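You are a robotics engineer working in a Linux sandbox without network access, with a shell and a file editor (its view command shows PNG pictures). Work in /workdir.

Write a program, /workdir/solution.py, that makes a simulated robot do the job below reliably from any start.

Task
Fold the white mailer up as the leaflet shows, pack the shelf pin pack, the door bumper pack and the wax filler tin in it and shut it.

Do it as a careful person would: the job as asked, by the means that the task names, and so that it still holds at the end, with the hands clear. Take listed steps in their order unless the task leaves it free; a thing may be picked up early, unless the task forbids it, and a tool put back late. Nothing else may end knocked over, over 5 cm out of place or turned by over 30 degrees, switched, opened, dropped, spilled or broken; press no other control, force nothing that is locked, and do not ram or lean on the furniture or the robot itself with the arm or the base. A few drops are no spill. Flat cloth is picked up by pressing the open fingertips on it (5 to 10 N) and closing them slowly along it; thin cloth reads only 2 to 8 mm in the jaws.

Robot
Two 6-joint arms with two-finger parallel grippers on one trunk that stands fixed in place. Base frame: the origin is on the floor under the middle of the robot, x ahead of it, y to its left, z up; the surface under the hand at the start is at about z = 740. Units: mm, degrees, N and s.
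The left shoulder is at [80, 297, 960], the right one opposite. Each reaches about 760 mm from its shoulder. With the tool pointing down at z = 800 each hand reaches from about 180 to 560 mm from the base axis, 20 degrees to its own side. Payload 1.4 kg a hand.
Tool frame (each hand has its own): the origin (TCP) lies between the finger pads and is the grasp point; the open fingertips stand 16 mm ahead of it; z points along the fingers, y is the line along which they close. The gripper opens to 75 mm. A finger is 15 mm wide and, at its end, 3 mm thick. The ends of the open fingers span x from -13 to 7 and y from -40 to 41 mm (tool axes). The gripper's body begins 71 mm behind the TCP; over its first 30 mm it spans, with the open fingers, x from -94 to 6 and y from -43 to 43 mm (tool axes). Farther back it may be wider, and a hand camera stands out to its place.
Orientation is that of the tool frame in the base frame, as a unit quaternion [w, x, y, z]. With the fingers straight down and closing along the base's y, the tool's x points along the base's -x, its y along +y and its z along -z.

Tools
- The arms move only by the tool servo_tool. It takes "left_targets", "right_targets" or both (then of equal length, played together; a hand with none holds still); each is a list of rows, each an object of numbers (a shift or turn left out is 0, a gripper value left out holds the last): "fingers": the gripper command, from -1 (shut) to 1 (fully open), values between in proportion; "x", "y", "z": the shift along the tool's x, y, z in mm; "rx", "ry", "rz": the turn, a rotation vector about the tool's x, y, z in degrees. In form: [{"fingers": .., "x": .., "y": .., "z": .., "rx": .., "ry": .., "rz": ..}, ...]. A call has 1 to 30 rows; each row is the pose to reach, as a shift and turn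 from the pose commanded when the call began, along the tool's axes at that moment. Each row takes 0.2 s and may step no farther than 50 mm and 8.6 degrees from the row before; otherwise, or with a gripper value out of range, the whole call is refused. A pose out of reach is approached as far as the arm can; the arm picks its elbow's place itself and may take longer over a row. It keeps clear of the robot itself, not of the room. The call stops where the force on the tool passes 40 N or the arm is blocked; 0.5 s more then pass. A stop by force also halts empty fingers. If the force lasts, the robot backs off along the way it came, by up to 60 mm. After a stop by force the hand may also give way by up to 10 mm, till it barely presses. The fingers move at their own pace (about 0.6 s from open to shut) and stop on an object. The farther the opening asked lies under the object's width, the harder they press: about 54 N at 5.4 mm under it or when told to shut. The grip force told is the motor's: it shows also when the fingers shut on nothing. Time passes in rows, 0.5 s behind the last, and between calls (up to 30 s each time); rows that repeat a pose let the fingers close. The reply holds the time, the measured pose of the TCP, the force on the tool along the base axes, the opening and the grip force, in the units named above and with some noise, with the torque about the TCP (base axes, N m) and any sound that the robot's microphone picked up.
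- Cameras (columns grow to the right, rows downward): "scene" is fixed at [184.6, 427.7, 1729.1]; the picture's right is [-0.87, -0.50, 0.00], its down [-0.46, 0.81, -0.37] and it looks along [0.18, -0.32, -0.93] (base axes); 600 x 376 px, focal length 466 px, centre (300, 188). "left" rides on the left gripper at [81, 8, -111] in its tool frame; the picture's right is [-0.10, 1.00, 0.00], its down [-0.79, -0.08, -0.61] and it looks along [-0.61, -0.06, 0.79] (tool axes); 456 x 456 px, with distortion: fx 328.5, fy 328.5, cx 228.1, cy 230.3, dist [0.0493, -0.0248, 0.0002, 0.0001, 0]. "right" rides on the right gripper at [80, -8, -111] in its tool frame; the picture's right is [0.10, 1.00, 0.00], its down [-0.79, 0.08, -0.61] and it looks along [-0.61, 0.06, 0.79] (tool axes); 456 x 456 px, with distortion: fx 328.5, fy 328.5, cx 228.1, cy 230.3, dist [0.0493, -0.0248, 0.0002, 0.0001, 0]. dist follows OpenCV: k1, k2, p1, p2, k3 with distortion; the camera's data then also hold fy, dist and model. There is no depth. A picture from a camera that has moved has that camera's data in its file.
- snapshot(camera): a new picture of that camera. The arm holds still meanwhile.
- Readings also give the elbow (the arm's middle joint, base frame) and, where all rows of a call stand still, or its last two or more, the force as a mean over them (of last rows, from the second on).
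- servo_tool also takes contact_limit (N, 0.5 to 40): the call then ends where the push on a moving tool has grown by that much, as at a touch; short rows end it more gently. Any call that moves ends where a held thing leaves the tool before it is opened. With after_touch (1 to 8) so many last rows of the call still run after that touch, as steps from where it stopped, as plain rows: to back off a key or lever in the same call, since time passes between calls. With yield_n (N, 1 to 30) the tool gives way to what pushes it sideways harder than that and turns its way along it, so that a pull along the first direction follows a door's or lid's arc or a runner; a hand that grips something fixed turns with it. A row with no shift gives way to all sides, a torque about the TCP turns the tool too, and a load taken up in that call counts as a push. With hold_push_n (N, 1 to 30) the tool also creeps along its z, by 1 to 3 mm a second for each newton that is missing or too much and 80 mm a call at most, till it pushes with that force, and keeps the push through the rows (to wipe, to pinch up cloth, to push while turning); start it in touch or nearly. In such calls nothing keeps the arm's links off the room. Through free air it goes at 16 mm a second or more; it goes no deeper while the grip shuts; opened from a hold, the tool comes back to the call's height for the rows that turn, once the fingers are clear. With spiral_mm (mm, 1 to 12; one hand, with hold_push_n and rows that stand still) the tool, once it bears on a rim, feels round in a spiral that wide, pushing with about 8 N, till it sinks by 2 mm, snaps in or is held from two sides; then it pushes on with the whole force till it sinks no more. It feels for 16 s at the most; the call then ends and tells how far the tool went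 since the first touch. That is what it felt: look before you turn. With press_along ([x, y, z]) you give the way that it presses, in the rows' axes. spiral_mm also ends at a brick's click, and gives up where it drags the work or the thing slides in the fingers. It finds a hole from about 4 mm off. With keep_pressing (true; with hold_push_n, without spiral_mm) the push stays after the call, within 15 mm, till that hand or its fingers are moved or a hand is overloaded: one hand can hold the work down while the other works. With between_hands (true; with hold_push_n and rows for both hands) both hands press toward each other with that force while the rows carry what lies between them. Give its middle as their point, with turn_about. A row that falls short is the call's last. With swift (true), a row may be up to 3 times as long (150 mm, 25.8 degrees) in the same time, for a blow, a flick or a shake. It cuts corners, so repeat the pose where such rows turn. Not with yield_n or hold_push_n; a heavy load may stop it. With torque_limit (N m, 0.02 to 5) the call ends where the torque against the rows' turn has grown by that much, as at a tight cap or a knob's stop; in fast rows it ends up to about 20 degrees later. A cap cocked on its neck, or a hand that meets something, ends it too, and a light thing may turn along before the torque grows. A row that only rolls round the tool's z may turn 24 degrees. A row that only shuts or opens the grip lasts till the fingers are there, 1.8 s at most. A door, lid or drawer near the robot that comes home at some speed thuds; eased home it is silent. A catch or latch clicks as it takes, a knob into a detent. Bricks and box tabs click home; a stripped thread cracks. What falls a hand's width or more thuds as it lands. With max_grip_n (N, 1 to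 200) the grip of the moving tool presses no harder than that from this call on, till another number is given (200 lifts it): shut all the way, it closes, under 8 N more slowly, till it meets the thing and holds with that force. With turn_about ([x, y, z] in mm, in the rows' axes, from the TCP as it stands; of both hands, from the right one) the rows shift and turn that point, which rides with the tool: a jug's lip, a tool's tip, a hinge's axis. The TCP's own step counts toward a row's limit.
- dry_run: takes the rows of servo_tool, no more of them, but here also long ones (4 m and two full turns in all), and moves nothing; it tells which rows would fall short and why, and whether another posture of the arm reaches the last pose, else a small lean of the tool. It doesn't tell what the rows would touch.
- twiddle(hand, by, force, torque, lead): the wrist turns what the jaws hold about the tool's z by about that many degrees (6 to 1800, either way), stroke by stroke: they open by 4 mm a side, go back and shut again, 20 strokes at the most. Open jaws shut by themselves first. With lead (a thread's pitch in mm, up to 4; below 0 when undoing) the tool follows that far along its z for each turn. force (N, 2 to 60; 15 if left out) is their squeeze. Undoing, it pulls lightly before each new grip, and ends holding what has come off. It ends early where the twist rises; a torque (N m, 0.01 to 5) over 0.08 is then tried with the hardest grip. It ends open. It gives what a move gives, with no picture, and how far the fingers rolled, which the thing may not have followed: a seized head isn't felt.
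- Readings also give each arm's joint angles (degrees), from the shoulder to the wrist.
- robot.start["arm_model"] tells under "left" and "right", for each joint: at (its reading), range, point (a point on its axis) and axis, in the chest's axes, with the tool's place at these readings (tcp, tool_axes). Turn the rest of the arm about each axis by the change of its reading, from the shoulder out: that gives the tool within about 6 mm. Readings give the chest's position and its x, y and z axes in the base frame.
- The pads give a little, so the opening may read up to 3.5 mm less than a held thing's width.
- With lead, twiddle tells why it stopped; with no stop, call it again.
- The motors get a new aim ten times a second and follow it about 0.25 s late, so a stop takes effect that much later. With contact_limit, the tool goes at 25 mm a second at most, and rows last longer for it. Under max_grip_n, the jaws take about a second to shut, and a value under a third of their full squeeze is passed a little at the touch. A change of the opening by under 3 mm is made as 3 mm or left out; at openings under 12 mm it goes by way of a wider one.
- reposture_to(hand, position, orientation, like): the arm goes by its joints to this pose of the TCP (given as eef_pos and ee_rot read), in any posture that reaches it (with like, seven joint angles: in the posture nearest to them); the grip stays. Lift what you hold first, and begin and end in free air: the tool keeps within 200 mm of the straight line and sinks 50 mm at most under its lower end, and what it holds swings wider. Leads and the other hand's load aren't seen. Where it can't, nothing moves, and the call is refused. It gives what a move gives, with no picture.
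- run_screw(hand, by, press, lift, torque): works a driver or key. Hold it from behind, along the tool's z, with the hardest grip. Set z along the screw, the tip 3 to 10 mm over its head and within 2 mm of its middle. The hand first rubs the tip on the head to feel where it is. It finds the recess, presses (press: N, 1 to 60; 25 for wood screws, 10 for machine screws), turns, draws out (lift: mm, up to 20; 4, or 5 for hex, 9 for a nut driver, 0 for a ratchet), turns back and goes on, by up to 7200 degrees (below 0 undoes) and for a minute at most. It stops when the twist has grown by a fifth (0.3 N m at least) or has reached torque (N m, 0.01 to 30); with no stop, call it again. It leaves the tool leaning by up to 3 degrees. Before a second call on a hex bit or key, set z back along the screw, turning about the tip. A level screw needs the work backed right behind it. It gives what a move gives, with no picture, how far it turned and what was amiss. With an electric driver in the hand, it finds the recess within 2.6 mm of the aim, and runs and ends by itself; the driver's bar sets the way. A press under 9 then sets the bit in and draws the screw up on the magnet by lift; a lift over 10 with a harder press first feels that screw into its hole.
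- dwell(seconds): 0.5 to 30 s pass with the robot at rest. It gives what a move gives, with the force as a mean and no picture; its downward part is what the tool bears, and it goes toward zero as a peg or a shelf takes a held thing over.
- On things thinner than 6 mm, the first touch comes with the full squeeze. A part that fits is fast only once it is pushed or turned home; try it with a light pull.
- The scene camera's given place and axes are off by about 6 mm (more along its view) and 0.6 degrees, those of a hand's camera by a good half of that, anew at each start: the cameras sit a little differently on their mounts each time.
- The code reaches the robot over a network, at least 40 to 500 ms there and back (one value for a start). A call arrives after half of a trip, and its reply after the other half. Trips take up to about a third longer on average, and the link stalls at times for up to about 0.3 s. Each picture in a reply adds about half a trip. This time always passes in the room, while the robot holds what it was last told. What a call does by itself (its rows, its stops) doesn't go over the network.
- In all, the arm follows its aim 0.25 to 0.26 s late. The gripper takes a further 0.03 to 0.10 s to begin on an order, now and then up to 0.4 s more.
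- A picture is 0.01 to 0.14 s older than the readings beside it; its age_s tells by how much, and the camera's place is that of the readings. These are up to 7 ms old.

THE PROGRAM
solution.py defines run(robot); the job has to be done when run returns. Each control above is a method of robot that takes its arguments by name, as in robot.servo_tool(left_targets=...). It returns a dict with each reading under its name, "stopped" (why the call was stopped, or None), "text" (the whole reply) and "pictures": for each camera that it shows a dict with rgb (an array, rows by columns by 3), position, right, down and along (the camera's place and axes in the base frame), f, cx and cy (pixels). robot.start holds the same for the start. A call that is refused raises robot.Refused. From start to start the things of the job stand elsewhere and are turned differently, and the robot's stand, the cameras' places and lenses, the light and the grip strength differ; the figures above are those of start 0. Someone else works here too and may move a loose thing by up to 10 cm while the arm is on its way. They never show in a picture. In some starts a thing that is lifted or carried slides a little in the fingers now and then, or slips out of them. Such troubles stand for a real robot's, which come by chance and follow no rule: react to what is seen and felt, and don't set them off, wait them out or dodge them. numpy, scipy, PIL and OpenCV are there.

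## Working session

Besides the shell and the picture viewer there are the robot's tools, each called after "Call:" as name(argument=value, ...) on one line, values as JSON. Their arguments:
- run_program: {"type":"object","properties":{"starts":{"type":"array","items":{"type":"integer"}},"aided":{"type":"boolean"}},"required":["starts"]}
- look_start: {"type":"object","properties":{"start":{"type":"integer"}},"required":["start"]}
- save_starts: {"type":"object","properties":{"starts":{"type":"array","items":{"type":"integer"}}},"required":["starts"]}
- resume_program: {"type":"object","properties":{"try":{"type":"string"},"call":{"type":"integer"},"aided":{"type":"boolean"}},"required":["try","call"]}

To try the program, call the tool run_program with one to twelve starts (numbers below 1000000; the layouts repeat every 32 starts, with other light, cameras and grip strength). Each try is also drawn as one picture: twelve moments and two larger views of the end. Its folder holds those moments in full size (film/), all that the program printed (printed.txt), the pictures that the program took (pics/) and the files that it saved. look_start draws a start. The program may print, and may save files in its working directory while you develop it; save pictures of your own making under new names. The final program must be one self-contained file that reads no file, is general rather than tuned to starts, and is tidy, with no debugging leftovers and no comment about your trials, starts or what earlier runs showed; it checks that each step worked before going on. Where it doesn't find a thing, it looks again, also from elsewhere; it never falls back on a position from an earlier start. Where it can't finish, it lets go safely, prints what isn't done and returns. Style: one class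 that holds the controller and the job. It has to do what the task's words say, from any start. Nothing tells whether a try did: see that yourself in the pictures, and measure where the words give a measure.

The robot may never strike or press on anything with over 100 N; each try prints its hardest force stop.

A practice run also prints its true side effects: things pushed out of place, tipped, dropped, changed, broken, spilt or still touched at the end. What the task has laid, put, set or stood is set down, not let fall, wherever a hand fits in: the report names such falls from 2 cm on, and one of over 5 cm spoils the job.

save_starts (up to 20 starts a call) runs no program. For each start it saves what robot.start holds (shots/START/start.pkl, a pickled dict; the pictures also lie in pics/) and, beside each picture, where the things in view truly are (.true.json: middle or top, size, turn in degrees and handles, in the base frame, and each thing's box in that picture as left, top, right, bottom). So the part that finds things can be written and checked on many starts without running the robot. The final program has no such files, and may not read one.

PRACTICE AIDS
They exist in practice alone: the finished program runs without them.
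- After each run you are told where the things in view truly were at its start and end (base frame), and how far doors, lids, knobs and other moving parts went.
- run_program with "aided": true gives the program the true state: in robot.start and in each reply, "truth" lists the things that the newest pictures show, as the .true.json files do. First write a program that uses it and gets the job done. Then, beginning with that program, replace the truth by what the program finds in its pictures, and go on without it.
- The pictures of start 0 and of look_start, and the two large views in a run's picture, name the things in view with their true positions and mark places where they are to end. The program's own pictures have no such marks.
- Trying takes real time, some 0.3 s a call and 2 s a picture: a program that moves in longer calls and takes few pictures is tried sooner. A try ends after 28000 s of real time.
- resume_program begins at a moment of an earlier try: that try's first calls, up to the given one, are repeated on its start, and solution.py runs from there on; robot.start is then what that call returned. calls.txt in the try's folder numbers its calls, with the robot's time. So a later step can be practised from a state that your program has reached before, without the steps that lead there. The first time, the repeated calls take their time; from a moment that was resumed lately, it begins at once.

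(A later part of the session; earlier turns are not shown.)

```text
truly, at the start (base frame, mm): white mailer middle [476.0, 113.0, 741.0], turned -71.0 degrees; shelf pin pack middle [548.0, -201.0, 749.0], turned -153.0 degrees; white mailer inside top [480.0, 115.0, 743.0], turned -71.0 degrees; door bumper pack middle [669.0, -42.0, 748.0], turned -179.0 degrees; wax filler tin middle [645.0, -194.0, 749.0], turned -119.0 degrees; white mailer front wall middle [387.0, 83.0, 741.0], turned to 0.0 degrees (shut 90.0, open 0.0); white mailer left front ear middle [350.0, 194.0, 741.0], turned to -0.0 degrees (shut 90.0, open 0.0); white mailer right front ear middle [426.0, -28.0, 741.0], turned to -0.0 degrees (shut 90.0, open 0.0); white mailer left outer wall middle [435.0, 233.0, 741.0], turned to 0.0 degrees (shut 90.0, open 0.0); white mailer left wall top middle [423.0, 267.0, 741.0], turned to 0.0 degrees (shut 90.0, open 0.0); white mailer left inner wall middle [412.0, 300.0, 741.0], turned to 0.0 degrees (shut 90.0, open 0.0); white mailer right outer wall middle [517.0, -6.0, 741.0], turned to 0.0 degrees (shut 90.0, open 0.0); white mailer right inner wall middle [540.0, -73.0, 741.0], turned to 0.0 degrees (shut 90.0, open 0.0); white mailer right wall top middle [528.0, -40.0, 741.0], turned to 0.0 degrees (shut 90.0, open 0.0); blue square tile middle [435.0, -400.0, 745.0], turned -90.0 degrees; black liner middle [550.0, -285.0, 747.0], turned 0.0 degrees
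truly, at the end (base frame, mm): blue square tile middle [435.0, -400.0, 745.0], turned -90.0 degrees; spin cap middle [420.0, -495.0, 755.0], turned 0.0 degrees; spin cap middle [420.0, -561.0, 755.0], turned 0.0 degrees; yellow square tile middle [513.0, -400.0, 745.0], turned -90.0 degrees; white mailer left wall top middle [405.0, 126.0, 807.0], turned to 78.4 degrees (shut 90.0, open 0.0); white mailer left outer wall middle [405.0, 130.0, 774.0], turned to 89.7 degrees (shut 90.0, open 0.0); white mailer left inner wall middle [404.0, 123.0, 776.0], turned to 100.8 degrees (shut 90.0, open 0.0); black liner middle [550.0, -330.0, 747.0], turned 0.0 degrees; black liner middle [550.0, -285.0, 747.0], turned 0.0 degrees; yellow square tile middle [591.0, -400.0, 745.0], turned -90.0 degrees; white mailer right wall top middle [384.0, -53.0, 807.0], turned to 78.4 degrees (shut 90.0, open 0.0); white mailer front wall middle [333.0, 44.0, 774.0], turned to 89.3 degrees (shut 90.0, open 0.0); white mailer right front ear middle [350.0, -49.0, 773.0], turned to 89.6 degrees (shut 90.0, open 0.0); white mailer tuck flap middle [336.0, 44.0, 773.0], turned to 88.5 degrees (shut 90.0, open 0.0); white mailer right outer wall middle [384.0, -56.0, 774.0], turned to 89.7 degrees (shut 90.0, open 0.0); white mailer right inner wall middle [385.0, -49.0, 776.0], turned to 100.9 degrees (shut 90.0, open 0.0)
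truly, parts that move: white mailer front wall turns from 90 (shut) to 0 (open) degrees: 0 at the start, 0 to 150.8 on the way, 89.3 at the end; white mailer left front ear turns from 90 (shut) to 0 (open) degrees: -0 at the start, -37.6 to 154.4 on the way, 89.6 at the end; white mailer right front ear turns from 90 (shut) to 0 (open) degrees: -0 at the start, -37.6 to 153.4 on the way, 89.6 at the end; white mailer left outer wall turns from 90 (shut) to 0 (open) degrees: 0 at the start, -2.1 to 90.4 on the way, 89.7 at the end; white mailer left wall top turns from 90 (shut) to 0 (open) degrees: 0 at the start, -0.6 to 81.5 on the way, 78.4 at the end; white mailer left inner wall turns from 90 (shut) to 0 (open) degrees: 0 at the start, 0 to 138.1 on the way, 100.8 at the end; white mailer right outer wall turns from 90 (shut) to 0 (open) degrees: 0 at the start, -3.2 to 90.4 on the way, 89.7 at the end; white mailer right inner wall turns from 90 (shut) to 0 (open) degrees: 0 at the start, 0 to 139.9 on the way, 100.9 at the end

start 107: the program ran to its end; ended at 1122 s after 701 calls; force stops 0; side effects: none; picture: runs/054_start107/film.png
truly, at the start (base frame, mm): white mailer middle [381.0, 138.0, 741.0], turned -106.0 degrees; shelf pin pack middle [522.0, -171.0, 749.0], turned 137.0 degrees; white mailer inside top [385.0, 137.0, 743.0], turned -106.0 degrees; door bumper pack middle [425.0, -126.0, 748.0], turned 149.0 degrees; wax filler tin middle [296.0, -186.0, 749.0], turned -93.0 degrees; white mailer front wall middle [291.0, 163.0, 741.0], turned to 0.0 degrees (shut 90.0, open 0.0); white mailer left outer wall middle [415.0, 260.0, 741.0], turned to 0.0 degrees (shut 90.0, open 0.0); white mailer left front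 ear middle [323.0, 276.0, 741.0], turned to -0.0 degrees (shut 90.0, open 0.0); white mailer back wall middle [472.0, 113.0, 741.0], turned to -0.0 degrees (shut 90.0, open 0.0); white mailer left wall top middle [424.0, 294.0, 741.0], turned to 0.0 degrees (shut 90.0, open 0.0); white mailer right inner wall middle [328.0, -52.0, 741.0], turned to 0.0 degrees (shut 90.0, open 0.0); white mailer left back ear middle [502.0, 227.0, 741.0], turned to 0.0 degrees (shut 90.0, open 0.0); white mailer right wall top middle [337.0, -18.0, 741.0], turned to 0.0 degrees (shut 90.0, open 0.0); white mailer right outer wall middle [347.0, 17.0, 741.0], turned to 0.0 degrees (shut 90.0, open 0.0); white mailer right front ear middle [260.0, 50.0, 741.0], turned to -0.0 degrees (shut 90.0, open 0.0); white mailer left inner wall middle [434.0, 328.0, 741.0], turned to 0.0 degrees (shut 90.0, open 0.0)
truly, at the end (base frame, mm): white mailer middle [457.0, 2.0, 741.0], turned -98.0 degrees; shelf pin pack middle [463.0, 46.0, 752.0], turned 82.0 degrees; door bumper pack middle [427.0, -29.0, 751.0], turned 170.0 degrees; white mailer tuck flap middle [390.0, 11.0, 870.0], turned to 43.2 degrees (shut 90.0, open 0.0); white mailer lid middle [467.0, 1.0, 840.0], turned to 54.4 degrees (shut 90.0, open 0.0); white mailer left lid wing middle [464.0, 84.0, 821.0], turned to 88.7 degrees (shut 90.0, open 0.0); white mailer left wall top middle [469.0, 91.0, 807.0], turned to 78.6 degrees (shut 90.0, open 0.0); white mailer front wall middle [396.0, 10.0, 774.0], turned to 90.7 degrees (shut 90.0, open 0.0); white mailer left inner wall middle [468.0, 88.0, 776.0], turned to 100.7 degrees (shut 90.0, open 0.0); white mailer left outer wall middle [469.0, 95.0, 774.0], turned to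 89.7 degrees (shut 90.0, open 0.0); white mailer right wall top middle [445.0, -87.0, 807.0], turned to 78.6 degrees (shut 90.0, open 0.0); white mailer back wall middle [517.0, -6.0, 774.0], turned to 91.2 degrees (shut 90.0, open 0.0); blue square tile middle [285.0, -400.0, 745.0], turned -90.0 degrees; white mailer right inner wall middle [445.0, -84.0, 776.0], turned to 100.6 degrees (shut 90.0, open 0.0); white mailer right outer wall middle [444.0, -91.0, 774.0], turned to 89.7 degrees (shut 90.0, open 0.0); spin cap middle [270.0, -495.0, 755.0], turned 0.0 degrees
truly, parts that move: white mailer front wall turns from 90 (shut) to 0 (open) degrees: 0 at the start, 0 to 150.4 on the way, 90.7 at the end; white mailer left outer wall turns from 90 (shut) to 0 (open) degrees: 0 at the start, -0.1 to 90.4 on the way, 89.7 at the end; white mailer left front ear turns from 90 (shut) to 0 (open) degrees: -0 at the start, -36 to 153.4 on the way, 89.6 at the end; white mailer back wall turns from 90 (shut) to 0 (open) degrees: -0 at the start, -0.4 to 91.6 on the way, 91.2 at the end; white mailer left wall top turns from 90 (shut) to 0 (open) degrees: 0 at the start, -0.3 to 82.1 on the way, 78.6 at the end; white mailer right inner wall turns from 90 (shut) to 0 (open) degrees: 0 at the start, 0 to 139.9 on the way, 100.6 at the end; white mailer left back ear turns from 90 (shut) to 0 (open) degrees: 0 at the start, 0 to 153.5 on the way, 89.6 at the end; white mailer right wall top turns from 90 (shut) to 0 (open) degrees: 0 at the start, -0.2 to 81.3 on the way, 78.6 at the end

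start 110: the program ran to its end; ended at 1317 s after 772 calls; force stops 1, the hardest at 40 N; side effects: none; picture: runs/054_start110/film.png
truly, at the start (base frame, mm): white mailer middle [416.0, 202.0, 741.0], turned -109.0 degrees; shelf pin pack middle [367.0, -90.0, 749.0], turned -3.0 degrees; white mailer inside top [420.0, 201.0, 743.0], turned -109.0 degrees; door bumper pack middle [626.0, -73.0, 748.0], turned 71.0 degrees; wax filler tin middle [469.0, -40.0, 749.0], turned 20.0 degrees; spin cap middle [320.0, -461.0, 755.0], turned 0.0 degrees; spin cap middle [320.0, -395.0, 755.0], turned 0.0 degrees; white mailer front wall middle [328.0, 233.0, 741.0], turned to 0.0 degrees (shut 90.0, open 0.0); setting board middle [505.0, -495.0, 766.0], turned -90.0 degrees; white mailer right front ear middle [291.0, 121.0, 741.0], turned to -0.0 degrees (shut 90.0, open 0.0); white mailer right outer wall middle [376.0, 83.0, 741.0], turned to 0.0 degrees (shut 90.0, open 0.0); blue square tile middle [335.0, -300.0, 745.0], turned -90.0 degrees; yellow square tile middle [413.0, -300.0, 745.0], turned -90.0 degrees; white mailer left front ear middle [367.0, 343.0, 741.0], turned to -0.0 degrees (shut 90.0, open 0.0); white mailer right wall top middle [364.0, 49.0, 741.0], turned to 0.0 degrees (shut 90.0, open 0.0); white mailer back wall middle [506.0, 172.0, 741.0], turned to -0.0 degrees (shut 90.0, open 0.0)
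truly, at the end (base frame, mm): spin cap middle [320.0, -395.0, 755.0], turned 0.0 degrees; spin cap middle [320.0, -461.0, 755.0], turned 0.0 degrees; blue square tile middle [335.0, -300.0, 745.0], turned -90.0 degrees; yellow square tile middle [413.0, -300.0, 745.0], turned -90.0 degrees; yellow square tile middle [491.0, -300.0, 745.0], turned -90.0 degrees; setting board middle [505.0, -495.0, 766.0], turned -90.0 degrees; black liner middle [450.0, -230.0, 747.0], turned 0.0 degrees; white mailer left wall top middle [394.0, 120.0, 807.0], turned to 77.5 degrees (shut 90.0, open 0.0); black liner middle [450.0, -185.0, 747.0], turned 0.0 degrees; white mailer left outer wall middle [394.0, 123.0, 774.0], turned to 89.7 degrees (shut 90.0, open 0.0); teal oblong tile middle [345.0, -685.0, 745.0], turned 0.0 degrees; white mailer left lid wing middle [394.0, 112.0, 780.0], turned to 89.1 degrees (shut 90.0, open 0.0); blue square tile middle [569.0, -300.0, 745.0], turned -90.0 degrees; white mailer right wall top middle [380.0, -60.0, 807.0], turned to 78.3 degrees (shut 90.0, open 0.0); white mailer right front ear middle [346.0, -57.0, 773.0], turned to 89.6 degrees (shut 90.0, open 0.0); white mailer right outer wall middle [380.0, -63.0, 774.0], turned to 89.7 degrees (shut 90.0, open 0.0)
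truly, parts that move: white mailer front wall turns from 90 (shut) to 0 (open) degrees: 0 at the start, 0 to 151 on the way, 89.4 at the end; white mailer right front ear turns from 90 (shut) to 0 (open) degrees: -0 at the start, -38.7 to 153 on the way, 89.6 at the end; white mailer right outer wall turns from 90 (shut) to 0 (open) degrees: 0 at the start, -3.1 to 90.4 on the way, 89.7 at the end; white mailer left front ear turns from 90 (shut) to 0 (open) degrees: -0 at the start, -38.7 to 153.7 on the way, 89.6 at the end; white mailer right wall top turns from 90 (shut) to 0 (open) degrees: 0 at the start, -0.3 to 80.4 on the way, 78.3 at the end; white mailer back wall turns from 90 (shut) to 0 (open) degrees: -0 at the start, -0.4 to 91.2 on the way, 90.8 at the end; white mailer left outer wall turns from 90 (shut) to 0 (open) degrees: 0 at the start, -0.1 to 90.5 on the way, 89.7 at the end; white mailer left wall top turns from 90 (shut) to 0 (open) degrees: 0 at the start, -0.5 to 80.6 on the way, 77.5 at the end

start 113: the program ran to its end; ended at 1118 s after 676 calls; force stops 0; side effects: none; picture: runs/054_start113/film.png
truly, at the start (base frame, mm): white mailer middle [451.0, 139.0, 741.0], turned -70.0 degrees; shelf pin pack middle [515.0, -158.0, 749.0], turned 72.0 degrees; white mailer inside top [454.0, 140.0, 743.0], turned -70.0 degrees; door bumper pack middle [647.0, -22.0, 748.0], turned 115.0 degrees; wax filler tin middle [412.0, -134.0, 749.0], turned 14.0 degrees; white mailer front wall middle [362.0, 107.0, 741.0], turned to 0.0 degrees (shut 90.0, open 0.0); white mailer left front ear middle [324.0, 218.0, 741.0], turned to -0.0 degrees (shut 90.0, open 0.0); white mailer left outer wall middle [408.0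, 258.0, 741.0], turned to 0.0 degrees (shut 90.0, open 0.0); white mailer right front ear middle [403.0, -3.0, 741.0], turned to -0.0 degrees (shut 90.0, open 0.0); white mailer left wall top middle [396.0, 291.0, 741.0], turned to 0.0 degrees (shut 90.0, open 0.0); white mailer left inner wall middle [385.0, 325.0, 741.0], turned to 0.0 degrees (shut 90.0, open 0.0); white mailer back wall middle [539.0, 170.0, 741.0], turned to -0.0 degrees (shut 90.0, open 0.0); white mailer left back ear middle [499.0, 281.0, 741.0], turned to 0.0 degrees (shut 90.0, open 0.0); white mailer right outer wall middle [493.0, 20.0, 741.0], turned to 0.0 degrees (shut 90.0, open 0.0); white mailer right wall top middle [505.0, -14.0, 741.0], turned to 0.0 degrees (shut 90.0, open 0.0); white mailer right inner wall middle [517.0, -47.0, 741.0], turned to 0.0 degrees (shut 90.0, open 0.0)
truly, at the end (base frame, mm): blue square tile middle [385.0, -400.0, 745.0], turned -90.0 degrees; spin cap middle [370.0, -495.0, 755.0], turned 0.0 degrees; spin cap middle [370.0, -561.0, 755.0], turned 0.0 degrees; yellow square tile middle [463.0, -400.0, 745.0], turned -90.0 degrees; black liner middle [500.0, -330.0, 747.0], turned 0.0 degrees; black liner middle [500.0, -285.0, 747.0], turned 0.0 degrees; white mailer left wall top middle [398.0, 120.0, 807.0], turned to 79.1 degrees (shut 90.0, open 0.0); yellow square tile middle [541.0, -400.0, 745.0], turned -90.0 degrees; white mailer left outer wall middle [398.0, 123.0, 774.0], turned to 89.7 degrees (shut 90.0, open 0.0); white mailer left lid wing middle [398.0, 112.0, 780.0], turned to 89.3 degrees (shut 90.0, open 0.0); white mailer right wall top middle [384.0, -60.0, 807.0], turned to 77.4 degrees (shut 90.0, open 0.0); white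 mailer right front ear middle [350.0, -57.0, 773.0], turned to 89.6 degrees (shut 90.0, open 0.0); white mailer right outer wall middle [384.0, -63.0, 774.0], turned to 89.7 degrees (shut 90.0, open 0.0); white mailer right inner wall middle [384.0, -56.0, 776.0], turned to 101.9 degrees (shut 90.0, open 0.0); setting board middle [555.0, -595.0, 766.0], turned -90.0 degrees; blue square tile middle [619.0, -400.0, 745.0], turned -90.0 degrees
truly, parts that move: white mailer front wall turns from 90 (shut) to 0 (open) degrees: 0 at the start, 0 to 151.5 on the way, 89.4 at the end; white mailer left front ear turns from 90 (shut) to 0 (open) degrees: -0 at the start, -40.6 to 153.6 on the way, 89.6 at the end; white mailer left outer wall turns from 90 (shut) to 0 (open) degrees: 0 at the start, -0.1 to 90.4 on the way, 89.7 at the end; white mailer right front ear turns from 90 (shut) to 0 (open) degrees: -0 at the start, -40.6 to 153.9 on the way, 89.6 at the end; white mailer left wall top turns from 90 (shut) to 0 (open) degrees: 0 at the start, -0.5 to 82 on the way, 79.1 at the end; white mailer left inner wall turns from 90 (shut) to 0 (open) degrees: 0 at the start, 0 to 138.4 on the way, 100.2 at the end; white mailer back wall turns from 90 (shut) to 0 (open) degrees: -0 at the start, -0.4 to 91.6 on the way, 90.9 at the end; white mailer left back ear turns from 90 (shut) to 0 (open) degrees: 0 at the start, 0 to 153.6 on the way, 89.6 at the end

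start 117: the program ran to its end; ended at 1014 s after 672 calls; force stops 0; side effects: none; picture: runs/054_start117/film.png
truly, at the start (base frame, mm): white mailer middle [446.0, 241.0, 741.0], turned -79.0 degrees; shelf pin pack middle [372.0, -35.0, 749.0], turned -64.0 degrees; white mailer inside top [450.0, 241.0, 743.0], turned -79.0 degrees; door bumper pack middle [633.0, 1.0, 748.0], turned 4.0 degrees; wax filler tin middle [584.0, -85.0, 749.0], turned -7.0 degrees; spin cap middle [370.0, -411.0, 755.0], turned 0.0 degrees; white mailer front wall middle [354.0, 222.0, 741.0], turned to 0.0 degrees (shut 90.0, open 0.0); white mailer left front ear middle [331.0, 337.0, 741.0], turned to -0.0 degrees (shut 90.0, open 0.0); spin cap middle [370.0, -345.0, 755.0], turned 0.0 degrees; white mailer left outer wall middle [421.0, 364.0, 741.0], turned to 0.0 degrees (shut 90.0, open 0.0); white mailer left wall top middle [413.0, 399.0, 741.0], turned to 0.0 degrees (shut 90.0, open 0.0); white mailer right front ear middle [378.0, 107.0, 741.0], turned to -0.0 degrees (shut 90.0, open 0.0); white mailer left inner wall middle [406.0, 434.0, 741.0], turned to 0.0 degrees (shut 90.0, open 0.0); blue square tile middle [385.0, -250.0, 745.0], turned -90.0 degrees; white mailer right outer wall middle [471.0, 117.0, 741.0], turned to 0.0 degrees (shut 90.0, open 0.0); white mailer back wall middle [538.0, 259.0, 741.0], turned to -0.0 degrees (shut 90.0, open 0.0)
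truly, at the end (base frame, mm): white mailer middle [371.0, -21.0, 741.0], turned -79.0 degrees; shelf pin pack middle [353.0, 22.0, 752.0], turned -81.0 degrees; white mailer inside top [375.0, -20.0, 743.0], turned -79.0 degrees; door bumper pack middle [357.0, -48.0, 751.0], turned 15.0 degrees; wax filler tin middle [405.0, -53.0, 752.0], turned -19.0 degrees; white mailer left wall top middle [354.0, 67.0, 807.0], turned to 79.3 degrees (shut 90.0, open 0.0); white mailer left outer wall middle [353.0, 70.0, 774.0], turned to 89.7 degrees (shut 90.0, open 0.0); white mailer left inner wall middle [354.0, 63.0, 776.0], turned to 100.0 degrees (shut 90.0, open 0.0); white mailer right wall top middle [389.0, -110.0, 807.0], turned to 75.3 degrees (shut 90.0, open 0.0); white mailer right front ear middle [356.0, -116.0, 773.0], turned to 89.6 degrees (shut 90.0, open 0.0); white mailer right outer wall middle [390.0, -113.0, 774.0], turned to 89.7 degrees (shut 90.0, open 0.0); white mailer right inner wall middle [388.0, -106.0, 776.0], turned to 103.9 degrees (shut 90.0, open 0.0); white mailer right lid wing middle [454.0, -113.0, 867.0], turned to -1.2 degrees (shut 90.0, open 0.0); white mailer front wall middle [311.0, -33.0, 774.0], turned to 89.4 degrees (shut 90.0, open 0.0); white mailer left lid wing middle [412.0, 95.0, 867.0], turned to 0.6 degrees (shut 90.0, open 0.0); white mailer right back ear middle [423.0, -103.0, 773.0], turned to 89.6 degrees (shut 90.0, open 0.0)
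truly, parts that move: white mailer front wall turns from 90 (shut) to 0 (open) degrees: 0 at the start, 0 to 150.6 on the way, 89.4 at the end; white mailer left front ear turns from 90 (shut) to 0 (open) degrees: -0 at the start, -36.7 to 154.4 on the way, 90.1 at the end; white mailer left outer wall turns from 90 (shut) to 0 (open) degrees: 0 at the start, -0.2 to 90.5 on the way, 89.7 at the end; white mailer left wall top turns from 90 (shut) to 0 (open) degrees: 0 at the start, -0.5 to 80.8 on the way, 79.3 at the end; white mailer right front ear turns from 90 (shut) to 0 (open) degrees: -0 at the start, -36.7 to 153.5 on the way, 89.6 at the end; white mailer left inner wall turns from 90 (shut) to 0 (open) degrees: 0 at the start, 0 to 138.8 on the way, 100 at the end; white mailer right outer wall turns from 90 (shut) to 0 (open) degrees: 0 at the start, -3 to 90.4 on the way, 89.7 at the end; white mailer back wall turns from 90 (shut) to 0 (open) degrees: -0 at the start, -0.4 to 91.2 on the way, 89.5 at the end

start 118: the program ran to its end; ended at 1041 s after 607 calls; force stops 0; side effects: none; picture: runs/054_start118/film.png
truly, at the start (base frame, mm): white mailer middle [391.0, 195.0, 741.0], turned -118.0 degrees; shelf pin pack middle [437.0, -78.0, 749.0], turned 46.0 degrees; white mailer inside top [394.0, 193.0, 743.0], turned -118.0 degrees; door bumper pack middle [349.0, -131.0, 748.0], turned 93.0 degrees; wax filler tin middle [672.0, -63.0, 749.0], turned 55.0 degrees; spin cap middle [320.0, -511.0, 755.0], turned 0.0 degrees; spin cap middle [320.0, -445.0, 755.0], turned 0.0 degrees; white mailer front wall middle [308.0, 239.0, 741.0], turned to 0.0 degrees (shut 90.0, open 0.0); white mailer right front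 ear middle [254.0, 135.0, 741.0], turned to -0.0 degrees (shut 90.0, open 0.0); white mailer right outer wall middle [332.0, 84.0, 741.0], turned to 0.0 degrees (shut 90.0, open 0.0); blue square tile middle [335.0, -350.0, 745.0], turned -90.0 degrees; white mailer left front ear middle [365.0, 342.0, 741.0], turned to -0.0 degrees (shut 90.0, open 0.0); white mailer back wall middle [474.0, 150.0, 741.0], turned to -0.0 degrees (shut 90.0, open 0.0); white mailer right wall top middle [315.0, 52.0, 741.0], turned to 0.0 degrees (shut 90.0, open 0.0); yellow square tile middle [413.0, -350.0, 745.0], turned -90.0 degrees; setting board middle [505.0, -545.0, 766.0], turned -90.0 degrees
truly, at the end (base frame, mm): spin cap middle [320.0, -445.0, 755.0], turned 0.0 degrees; blue square tile middle [335.0, -350.0, 745.0], turned -90.0 degrees; spin cap middle [320.0, -511.0, 755.0], turned 0.0 degrees; yellow square tile middle [413.0, -350.0, 745.0], turned -90.0 degrees; black liner middle [450.0, -280.0, 747.0], turned 0.0 degrees; yellow square tile middle [491.0, -350.0, 745.0], turned -90.0 degrees; black liner middle [450.0, -235.0, 747.0], turned 0.0 degrees; white mailer left wall top middle [381.0, 122.0, 807.0], turned to 77.2 degrees (shut 90.0, open 0.0); setting board middle [505.0, -545.0, 766.0], turned -90.0 degrees; white mailer left inner wall middle [381.0, 119.0, 776.0], turned to 102.0 degrees (shut 90.0, open 0.0); blue square tile middle [569.0, -350.0, 745.0], turned -90.0 degrees; white mailer right wall top middle [379.0, -58.0, 807.0], turned to 78.2 degrees (shut 90.0, open 0.0); white mailer right front ear middle [345.0, -58.0, 773.0], turned to 89.6 degrees (shut 90.0, open 0.0); white mailer right outer wall middle [379.0, -61.0,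 774.0], turned to 89.7 degrees (shut 90.0, open 0.0); teal oblong tile middle [345.0, -735.0, 745.0], turned 0.0 degrees; white mailer right inner wall middle [379.0, -54.0, 776.0], turned to 101.1 degrees (shut 90.0, open 0.0)
truly, parts that move: white mailer front wall turns from 90 (shut) to 0 (open) degrees: 0 at the start, 0 to 150.8 on the way, 89.4 at the end; white mailer right front ear turns from 90 (shut) to 0 (open) degrees: -0 at the start, -37.9 to 153.6 on the way, 89.6 at the end; white mailer right outer wall turns from 90 (shut) to 0 (open) degrees: 0 at the start, -2.5 to 90.4 on the way, 89.7 at the end; white mailer left front ear turns from 90 (shut) to 0 (open) degrees: -0 at the start, -37.9 to 153.6 on the way, 89.6 at the end; white mailer back wall turns from 90 (shut) to 0 (open) degrees: -0 at the start, -0.4 to 91.2 on the way, 90.8 at the end; white mailer right wall top turns from 90 (shut) to 0 (open) degrees: 0 at the start, -0.3 to 80.6 on the way, 78.2 at the end; white mailer left outer wall turns from 90 (shut) to 0 (open) degrees: 0 at the start, -0.1 to 90.4 on the way, 89.7 at the end; white mailer left wall top turns from 90 (shut) to 0 (open) degrees: 0 at the start, -0.5 to 80.7 on the way, 77.2 at the end

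start 122: the program ran to its end; ended at 1042 s after 621 calls; force stops 0; side effects: none; picture: runs/054_start122/film.png
truly, at the start (base frame, mm): white mailer middle [433.0, 180.0, 741.0], turned -92.0 degrees; shelf pin pack middle [597.0, -18.0, 749.0], turned -126.0 degrees; white mailer inside top [437.0, 180.0, 743.0], turned -92.0 degrees; door bumper pack middle [563.0, -112.0, 748.0], turned 72.0 degrees; wax filler tin middle [439.0, -119.0, 749.0], turned -65.0 degrees; spin cap middle [420.0, -461.0, 755.0], turned 0.0 degrees; white mailer front wall middle [340.0, 183.0, 741.0], turned to 0.0 degrees (shut 90.0, open 0.0); spin cap middle [420.0, -395.0, 755.0], turned 0.0 degrees; white mailer right front ear middle [337.0, 66.0, 741.0], turned to -0.0 degrees (shut 90.0, open 0.0); white mailer left front ear middle [344.0, 300.0, 741.0], turned to -0.0 degrees (shut 90.0, open 0.0); white mailer right outer wall middle [429.0, 54.0, 741.0], turned to 0.0 degrees (shut 90.0, open 0.0); blue square tile middle [435.0, -300.0, 745.0], turned -90.0 degrees; white mailer right wall top middle [428.0, 18.0, 741.0], turned to 0.0 degrees (shut 90.0, open 0.0); white mailer left outer wall middle [437.0, 306.0, 741.0], turned to 0.0 degrees (shut 90.0, open 0.0); white mailer right inner wall middle [427.0, -17.0, 741.0], turned to 0.0 degrees (shut 90.0, open 0.0); white mailer back wall middle [527.0, 177.0, 741.0], turned to -0.0 degrees (shut 90.0, open 0.0)
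truly, at the end (base frame, mm): spin cap middle [420.0, -395.0, 755.0], turned 0.0 degrees; spin cap middle [420.0, -461.0, 755.0], turned 0.0 degrees; blue square tile middle [435.0, -300.0, 745.0], turned -90.0 degrees; yellow square tile middle [513.0, -300.0, 745.0], turned -90.0 degrees; white mailer left wall top middle [409.0, 131.0, 807.0], turned to 78.6 degrees (shut 90.0, open 0.0); white mailer left outer wall middle [410.0, 134.0, 774.0], turned to 89.7 degrees (shut 90.0, open 0.0); white mailer left inner wall middle [409.0, 127.0, 776.0], turned to 100.7 degrees (shut 90.0, open 0.0); white mailer left lid wing middle [409.0, 123.0, 780.0], turned to 89.1 degrees (shut 90.0, open 0.0); black liner middle [550.0, -230.0, 747.0], turned 0.0 degrees; white mailer right wall top middle [388.0, -48.0, 807.0], turned to 79.1 degrees (shut 90.0, open 0.0); teal oblong tile middle [445.0, -685.0, 745.0], turned 0.0 degrees; yellow square tile middle [591.0, -300.0, 745.0], turned -90.0 degrees; white mailer front wall middle [337.0, 49.0, 774.0], turned to 89.4 degrees (shut 90.0, open 0.0); white mailer tuck flap middle [341.0, 48.0, 773.0], turned to 88.1 degrees (shut 90.0, open 0.0); white mailer right outer wall middle [388.0, -51.0, 774.0], turned to 89.7 degrees (shut 90.0, open 0.0); setting board middle [605.0, -495.0, 766.0], turned -90.0 degrees
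truly, parts that move: white mailer front wall turns from 90 (shut) to 0 (open) degrees: 0 at the start, 0 to 150 on the way, 89.4 at the end; white mailer right front ear turns from 90 (shut) to 0 (open) degrees: -0 at the start, -32.5 to 153.8 on the way, 89.6 at the end; white mailer left front ear turns from 90 (shut) to 0 (open) degrees: -0 at the start, -32.5 to 153.9 on the way, 89.6 at the end; white mailer right outer wall turns from 90 (shut) to 0 (open) degrees: 0 at the start, -4.1 to 90.4 on the way, 89.7 at the end; white mailer right wall top turns from 90 (shut) to 0 (open) degrees: 0 at the start, -0.3 to 81.5 on the way, 79.1 at the end; white mailer left outer wall turns from 90 (shut) to 0 (open) degrees: 0 at the start, -2.2 to 90.5 on the way, 89.7 at the end; white mailer right inner wall turns from 90 (shut) to 0 (open) degrees: 0 at the start, 0 to 138.9 on the way, 100.2 at the end; white mailer back wall turns from 90 (shut) to 0 (open) degrees: -0 at the start, -0.5 to 91.2 on the way, 90.8 at the end

start 123: the program ran to its end; ended at 993 s after 566 calls; force stops 0; side effects: none; picture: runs/054_start123/film.png
truly, at the start (base frame, mm): white mailer middle [443.0, 181.0, 741.0], turned 18.0 degrees; shelf pin pack middle [458.0, -64.0, 749.0], turned 51.0 degrees; white mailer inside top [442.0, 184.0, 743.0], turned 18.0 degrees; door bumper pack middle [559.0, -52.0, 748.0], turned 41.0 degrees; wax filler tin middle [337.0, -95.0, 749.0], turned -14.0 degrees; white mailer left back ear middle [302.0, 231.0, 741.0], turned to 0.0 degrees (shut 90.0, open 0.0); white mailer left outer wall middle [323.0, 141.0, 741.0], turned to -0.0 degrees (shut 90.0, open 0.0); white mailer back wall middle [413.0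, 270.0, 741.0], turned to -0.0 degrees (shut 90.0, open 0.0); white mailer left wall top middle [289.0, 129.0, 741.0], turned to 0.0 degrees (shut 90.0, open 0.0); white mailer left inner wall middle [256.0, 118.0, 741.0], turned to -0.0 degrees (shut 90.0, open 0.0); white mailer left lid wing middle [283.0, 325.0, 741.0], turned to 0.0 degrees (shut 90.0, open 0.0); white mailer lid middle [384.0, 358.0, 741.0], turned to -0.0 degrees (shut 90.0, open 0.0); white mailer left front ear middle [361.0, 56.0, 741.0], turned to -0.0 degrees (shut 90.0, open 0.0); black liner middle [450.0, -235.0, 747.0], turned 0.0 degrees; white mailer front wall middle [472.0, 92.0, 741.0], turned to 0.0 degrees (shut 90.0, open 0.0); black liner middle [450.0, -280.0, 747.0], turned 0.0 degrees
truly, at the end (base frame, mm): spin cap middle [320.0, -445.0, 755.0], turned 0.0 degrees; blue square tile middle [335.0, -350.0, 745.0], turned -90.0 degrees; spin cap middle [320.0, -511.0, 755.0], turned 0.0 degrees; yellow square tile middle [413.0, -350.0, 745.0], turned -90.0 degrees; black liner middle [450.0, -280.0, 747.0], turned 0.0 degrees; yellow square tile middle [491.0, -350.0, 745.0], turned -90.0 degrees; black liner middle [450.0, -235.0, 747.0], turned 0.0 degrees; white mailer left wall top middle [388.0, 125.0, 807.0], turned to 78.6 degrees (shut 90.0, open 0.0); setting board middle [505.0, -545.0, 766.0], turned -90.0 degrees; white mailer left inner wall middle [388.0, 122.0, 776.0], turned to 100.7 degrees (shut 90.0, open 0.0); blue square tile middle [569.0, -350.0, 745.0], turned -90.0 degrees; white mailer right wall top middle [376.0, -55.0, 807.0], turned to 79.6 degrees (shut 90.0, open 0.0); white mailer right outer wall middle [376.0, -58.0, 774.0], turned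 to 89.7 degrees (shut 90.0, open 0.0); teal oblong tile middle [345.0, -735.0, 745.0], turned 0.0 degrees; white mailer right inner wall middle [376.0, -51.0, 776.0], turned to 99.7 degrees (shut 90.0, open 0.0); white mailer right lid wing middle [377.0, -47.0, 780.0], turned to 89.5 degrees (shut 90.0, open 0.0)
truly, parts that move: white mailer left back ear turns from 90 (shut) to 0 (open) degrees: 0 at the start, 0 to 153.5 on the way, 89.6 at the end; white mailer left outer wall turns from 90 (shut) to 0 (open) degrees: -0 at the start, -0.1 to 90.5 on the way, 89.7 at the end; white mailer back wall turns from 90 (shut) to 0 (open) degrees: -0 at the start, -0.4 to 91.9 on the way, 90.8 at the end; white mailer left wall top turns from 90 (shut) to 0 (open) degrees: 0 at the start, -0.5 to 82 on the way, 78.6 at the end; white mailer left inner wall turns from 90 (shut) to 0 (open) degrees: -0 at the start, -0 to 140.1 on the way, 100.7 at the end; white mailer left lid wing turns from 90 (shut) to 0 (open) degrees: 0 at the start, -1.5 to 149.7 on the way, 89.1 at the end; white mailer lid turns from 90 (shut) to 0 (open) degrees: -0 at the start, -5 to 91.4 on the way, 91.4 at the end; white mailer left front ear turns from 90 (shut) to 0 (open) degrees: -0 at the start, -38.4 to 153.8 on the way, 89.6 at the end

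start 125: the program ran to its end; ended at 2001 s after 1176 calls; force stops 1, the hardest at 40 N; side effects: none; picture: runs/054_start125/film.png
truly, at the start (base frame, mm): white mailer middle [462.0, 302.0, 741.0], turned -123.0 degrees; shelf pin pack middle [681.0, -37.0, 749.0], turned -171.0 degrees; white mailer inside top [465.0, 300.0, 743.0], turned -123.0 degrees; door bumper pack middle [489.0, 47.0, 748.0], turned 53.0 degrees; wax filler tin middle [456.0, -56.0, 749.0], turned 19.0 degrees; spin cap middle [370.0, -411.0, 755.0], turned 0.0 degrees; spin cap middle [370.0, -345.0, 755.0], turned 0.0 degrees; white mailer right front ear middle [320.0, 253.0, 741.0], turned to -0.0 degrees (shut 90.0, open 0.0); blue square tile middle [385.0, -250.0, 745.0], turned -90.0 degrees; white mailer right outer wall middle [393.0, 196.0, 741.0], turned to 0.0 degrees (shut 90.0, open 0.0); white mailer right wall top middle [374.0, 166.0, 741.0], turned to 0.0 degrees (shut 90.0, open 0.0); white mailer right inner wall middle [355.0, 136.0, 741.0], turned to 0.0 degrees (shut 90.0, open 0.0); white mailer front wall middle [383.0, 353.0, 741.0], turned to 0.0 degrees (shut 90.0, open 0.0); yellow square tile middle [463.0, -250.0, 745.0], turned -90.0 degrees; white mailer right back ear middle [476.0, 153.0, 741.0], turned to 0.0 degrees (shut 90.0, open 0.0); teal oblong tile middle [395.0, -635.0, 745.0], turned 0.0 degrees
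truly, at the end (base frame, mm): white mailer middle [682.0, -41.0, 741.0], turned -102.0 degrees; shelf pin pack middle [690.0, 7.0, 752.0], turned -100.0 degrees; spin cap middle [370.0, -411.0, 755.0], turned 0.0 degrees; spin cap middle [370.0, -345.0, 755.0], turned 0.0 degrees; blue square tile middle [385.0, -250.0, 745.0], turned -90.0 degrees; yellow square tile middle [463.0, -250.0, 745.0], turned -90.0 degrees; teal oblong tile middle [395.0, -635.0, 745.0], turned 0.0 degrees; setting board middle [555.0, -445.0, 766.0], turned -90.0 degrees; yellow square tile middle [541.0, -250.0, 745.0], turned -90.0 degrees; black liner middle [500.0, -180.0, 747.0], turned 0.0 degrees; white oblong tile middle [395.0, -713.0, 745.0], turned 0.0 degrees; black liner middle [500.0, -145.0, 747.0], turned 1.0 degrees; white oblong tile middle [523.0, -635.0, 745.0], turned 0.0 degrees; blue square tile middle [619.0, -250.0, 745.0], turned -90.0 degrees
truly, parts that move: white mailer right front ear turns from 90 (shut) to 0 (open) degrees: -0 at the start, -33.8 to 154.5 on the way, 89.6 at the end; white mailer right outer wall turns from 90 (shut) to 0 (open) degrees: 0 at the start, -7.3 to 90.5 on the way, 89.7 at the end; white mailer right wall top turns from 90 (shut) to 0 (open) degrees: 0 at the start, -0.3 to 81 on the way, 77.8 at the end; white mailer right inner wall turns from 90 (shut) to 0 (open) degrees: 0 at the start, -0.2 to 130.1 on the way, 101.5 at the end; white mailer front wall turns from 90 (shut) to 0 (open) degrees: 0 at the start, 0 to 149.8 on the way, 90.6 at the end; white mailer right back ear turns from 90 (shut) to 0 (open) degrees: 0 at the start, 0 to 154.4 on the way, 89.6 at the end; white mailer left front ear turns from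 90 (shut) to 0 (open) degrees: -0 at the start, -33.8 to 153.4 on the way, 89.5 at the end; white mailer left outer wall turns from 90 (shut) to 0 (open) degrees: 0 at the start, -0.1 to 90.4 on the way, 89.6 at the end
```

```bash
cd /workdir; cp -r src src_054; python3 sumlog.py 054 | cut -c1-230 | awk '!s[substr($0,1,14) substr($0,20)]++' | head -90
```

```text
#99 -> end [616] t=1098 
  fetch 0 0 drag 2 carry 1 front 23/24/48/90/89; rfe -19/93; lfe -20/-20/-19/93; ri 24/27; li 26; rbe 24/24/42/93; lbe 24/24/51/92; rw 89; lw 90; tuck 43; lid 83/100/90/90/90/89; L:|j.*.; R:|j..*.
    lid  [570] TROUBLE the lid does not stay shut @ step_lid:1726
    shel [-43 8 12] 2 t0 door [21 -17 11] -91 t0 wax [37 34 12] -22 t0
#101 -> end [648] t=1162 
  fetch 1 0 drag 2 carry 1 front 10/11/30/30/53/89; rfe -17/93; lfe -20/-20/-17/92; ri 24/28; li 27; rbe 24/25/51/92; lbe 22/22/51/92; rw 89/89/89; lw 89; tuck 43; lid 82/90/88; L:|j.*.; R:|j..*.
    lid  [608] TROUBLE the lid does not stay shut @ step_lid:1726
    shel [-42 12 12] -2 t0 door [31 -18 11] -88 t0 wax [35 37 12] 47 t0
#102 -> lid [565] t=913 
  fetch 3 0 drag 1 carry 1 front 24/25/48/89; rfe -17/92; lfe -20/-20/-18/93; ri 24/26; li 26; rbe 24/24/50/93; lbe 24/24/51/91; rw 89; lw 89; tuck 46; lid 79/90/90/90/90/80; L:|j.*.; R:|j.*.
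    lid  [587] TROUBLE the lid does not stay shut @ step_lid:1726
    lid  [614] TROUBLE stopped in row 17 (left hand): the force on the tool passed its limit at 40 N (the readings are from after the @ travel:571 approach:79
    lid  [667] TROUBLE the lid does not stay shut @ step_lid:1726
    shel [-46 11 12] 1 t0 door [24 -15 11] -90 t0 wax [38 36 12] -119 t0
#105 -> end [636] t=1101 
  fetch 1 2 drag 2 carry 1 front 3/2/5/4/26/27/51/89; rfe -20/92; lfe -20/-20/-20/94; ri 24/28; li 28; rbe 24/24/50/93; lbe 24/24/50/93; rw 89; lw 4/89; tuck 0/42; lid 85; L:|jj.*.; R:|j..*.
    shel [-47 4 12] -180 t0 door [26 -20 11] -91 t0 wax [36 25 12] -41 t0
#107 -> lid [547] t=908 
  fetch 0 0 drag 2 carry 1 front 23/23/48/89; rfe -20/93; lfe -20/-20/-16/92; ri 24/26; li 26; rbe 24/24/50/93; lbe 23/23/50/91; rw 89; lw 90; tuck 0/44; lid 90/90/90/90/90/90/90/90/90/90/65/90/90/90/90/90; L:|jjjj..*.; R:|jj..*.
    lid  [580] TROUBLE the lid flap is not to be seen @ measure:783 step_lid:1723
    lid  [646] TROUBLE the lid flap is not to be seen @ measure:783 step_lid:1723
    lid  [698] TROUBLE the lid flap is not to be seen @ measure:783 step_lid:1723
    shel [-42 3 12] -180 t0 door [30 -18 11] -92 t0 wax [27 28 12] -47 t0
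#110 -> end [772] t=1317 
  fetch 2 1 drag 2 carry 1 front 5/27/27/51/90; rfe -18/92; lfe -20/-20/-18/93; ri 24/26; li 27; rbe 24/24/8/8/30/30/9/10/31/31/60/92; lbe 23/24/50/92; rw 89; lw 89; tuck 46; lid 84/93; L:|j.*.; R:|j.*.
    front  [117] TROUBLE stopped in row 11 (left hand): the force on the tool passed its limit at 40 N (the readings are from after the @ pinch_up:1109 crease:1
    back_ears  [350] TROUBLE the right back ear flap takes no crease @ crease:1125 stand_up:1146 step_back_ears:1385
    lid  [741] TROUBLE the lid does not stay shut @ step_lid:1726
    shel [-43 16 12] -2 t0 door [28 -15 11] -92 t0 wax [35 33 12] 96 t0
#113 -> end [676] t=1118 
  fetch 1 0 drag 2 carry 1 front 3/3/3/3/25/25/49/90; rfe -19/93; lfe -20/-20/-20/92; ri 24/27; li 28; rbe 2/2/26/26/51/93; lbe 1/1/26/26/53/92; rw 90; lw 89; tuck 0/43; lid 84/96; L:|j..*.; R:|j.*.
    lid  [645] TROUBLE the lid does not stay shut @ step_lid:1726
    shel [-39 4 12] -180 t0 door [33 -11 11] -90 t0 wax [37 35 12] 99 t0
#117 -> wings [540] t=865 
  fetch 2 1 drag 2 carry 1 front 4/4/8/8/28/28/51/89; rfe -17/93; lfe -20/-20/-17/93; ri 24/26; li 26; rbe 24/24/50/93; lbe 2/2/26/26/51/93; rw ; lw ; L:|j.*.; R:|j..*.
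    wings  [559] TROUBLE left hand out of reach, approached as far as the arm can: row 3 (row 3: the arm would meet the robot's body; s @ press:518 pin:1598 ste
    wings  [625] TROUBLE left hand out of reach, approached as far as the arm can: row 3 (row 3: the arm would meet the robot's body; s @ press:518 pin:1598 ste
    wings  [669] TROUBLE left hand out of reach, approached as far as the arm can: row 2 (row 2: the arm would meet the robot's body; s @ press:518 pin:1598 ste
    shel [-44 -10 12] -1 t0 door [26 -19 11] 94 t0 wax [39 28 12] 60 t0
#118 -> end [607] t=1041 
  fetch 1 0 drag 2 carry 1 front 24/24/49/90; rfe -15/93; lfe -20/-20/-18/92; ri 24/28; li 27; rbe 24/24/51/93; lbe 24/24/51/91; rw 88; lw 89; tuck 0/46; lid 84/93; L:|j.*.; R:|j...*.
    lid  [576] TROUBLE the lid does not stay shut @ step_lid:1726
    shel [-45 5 12] 178 t0 door [23 -15 11] -91 t0 wax [37 34 12] 119 t0
#122 -> end [621] t=1042 
  fetch 1 0 drag 2 carry 1 front 23/23/47/88; rfe -20/93; lfe -20/-20/-20/93; ri 24/26; li 26; rbe 24/24/50/92; lbe 23/23/49/93; rw 90; lw 88; tuck 0/39; lid 82/90/90/95; L:|jj.*.; R:|j..*.
    lid  [578] TROUBLE the lid does not stay shut @ step_lid:1726
    shel [-40 3 12] -1 t0 door [30 -17 11] -90 t0 wax [32 31 12] -3 t0
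#123 -> end [566] t=993 
  fetch 1 0 drag 2 carry 1 front 24/24/48/89; rfe -5/93; lfe -20/-20/-18/93; ri 24/27; li 27; rbe 24/24/50/92; lbe 20/20/47/91; rw 2/89/76/76; lw 89; tuck 0/0/44; lid 93; L:|j..*.; R:|jj.*.
    shel [-39 18 12] 179 t0 door [26 -15 11] -91 t0 wax [36 36 12] 39 t0
#125 -> lid [1066] t=1828 
  fetch 28 1 drag 3 carry 1 front 24/24/49/89; rfe -15/93; lfe -20/-20/-20/93; ri 24/27; li 26; rbe 24/24/50/93; lbe 22/23/49/91; rw 89; lw 89; tuck 44; lid 91/91/90/90/90/90/90; L:|j...*.; R:|jjjjj.......|jjjjj.....|jjjjj......|j
    clear  [143] TROUBLE there is no room to fold the blank @ step_clear:1342
    clear  [267] TROUBLE there is no room to fold the blank @ step_clear:1342
    clear [344] sight wax NONE 
    clear [352] sight wax NONE 
    right_side  [825] TROUBLE the right side does not click into its slots @ roll_side:1271 step_right_side:1417
    lid  [1087] TROUBLE the mailer is not to be seen @ study:763 study:1856 look:745 measure:776 step_lid:1723
    lid  [1140] TROUBLE the lid flap is not to be seen @ measure:783 step_lid:1723
    lid  [1173] TROUBLE the left hand cannot reach [627. -24. 890.] @ solve:412 travel:567 approach:792 step_lid:1713
    shel [-43 9 12] -1 t0 door [26 -16 11] -91 t0 wax [36 31 12] -40 t0
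```

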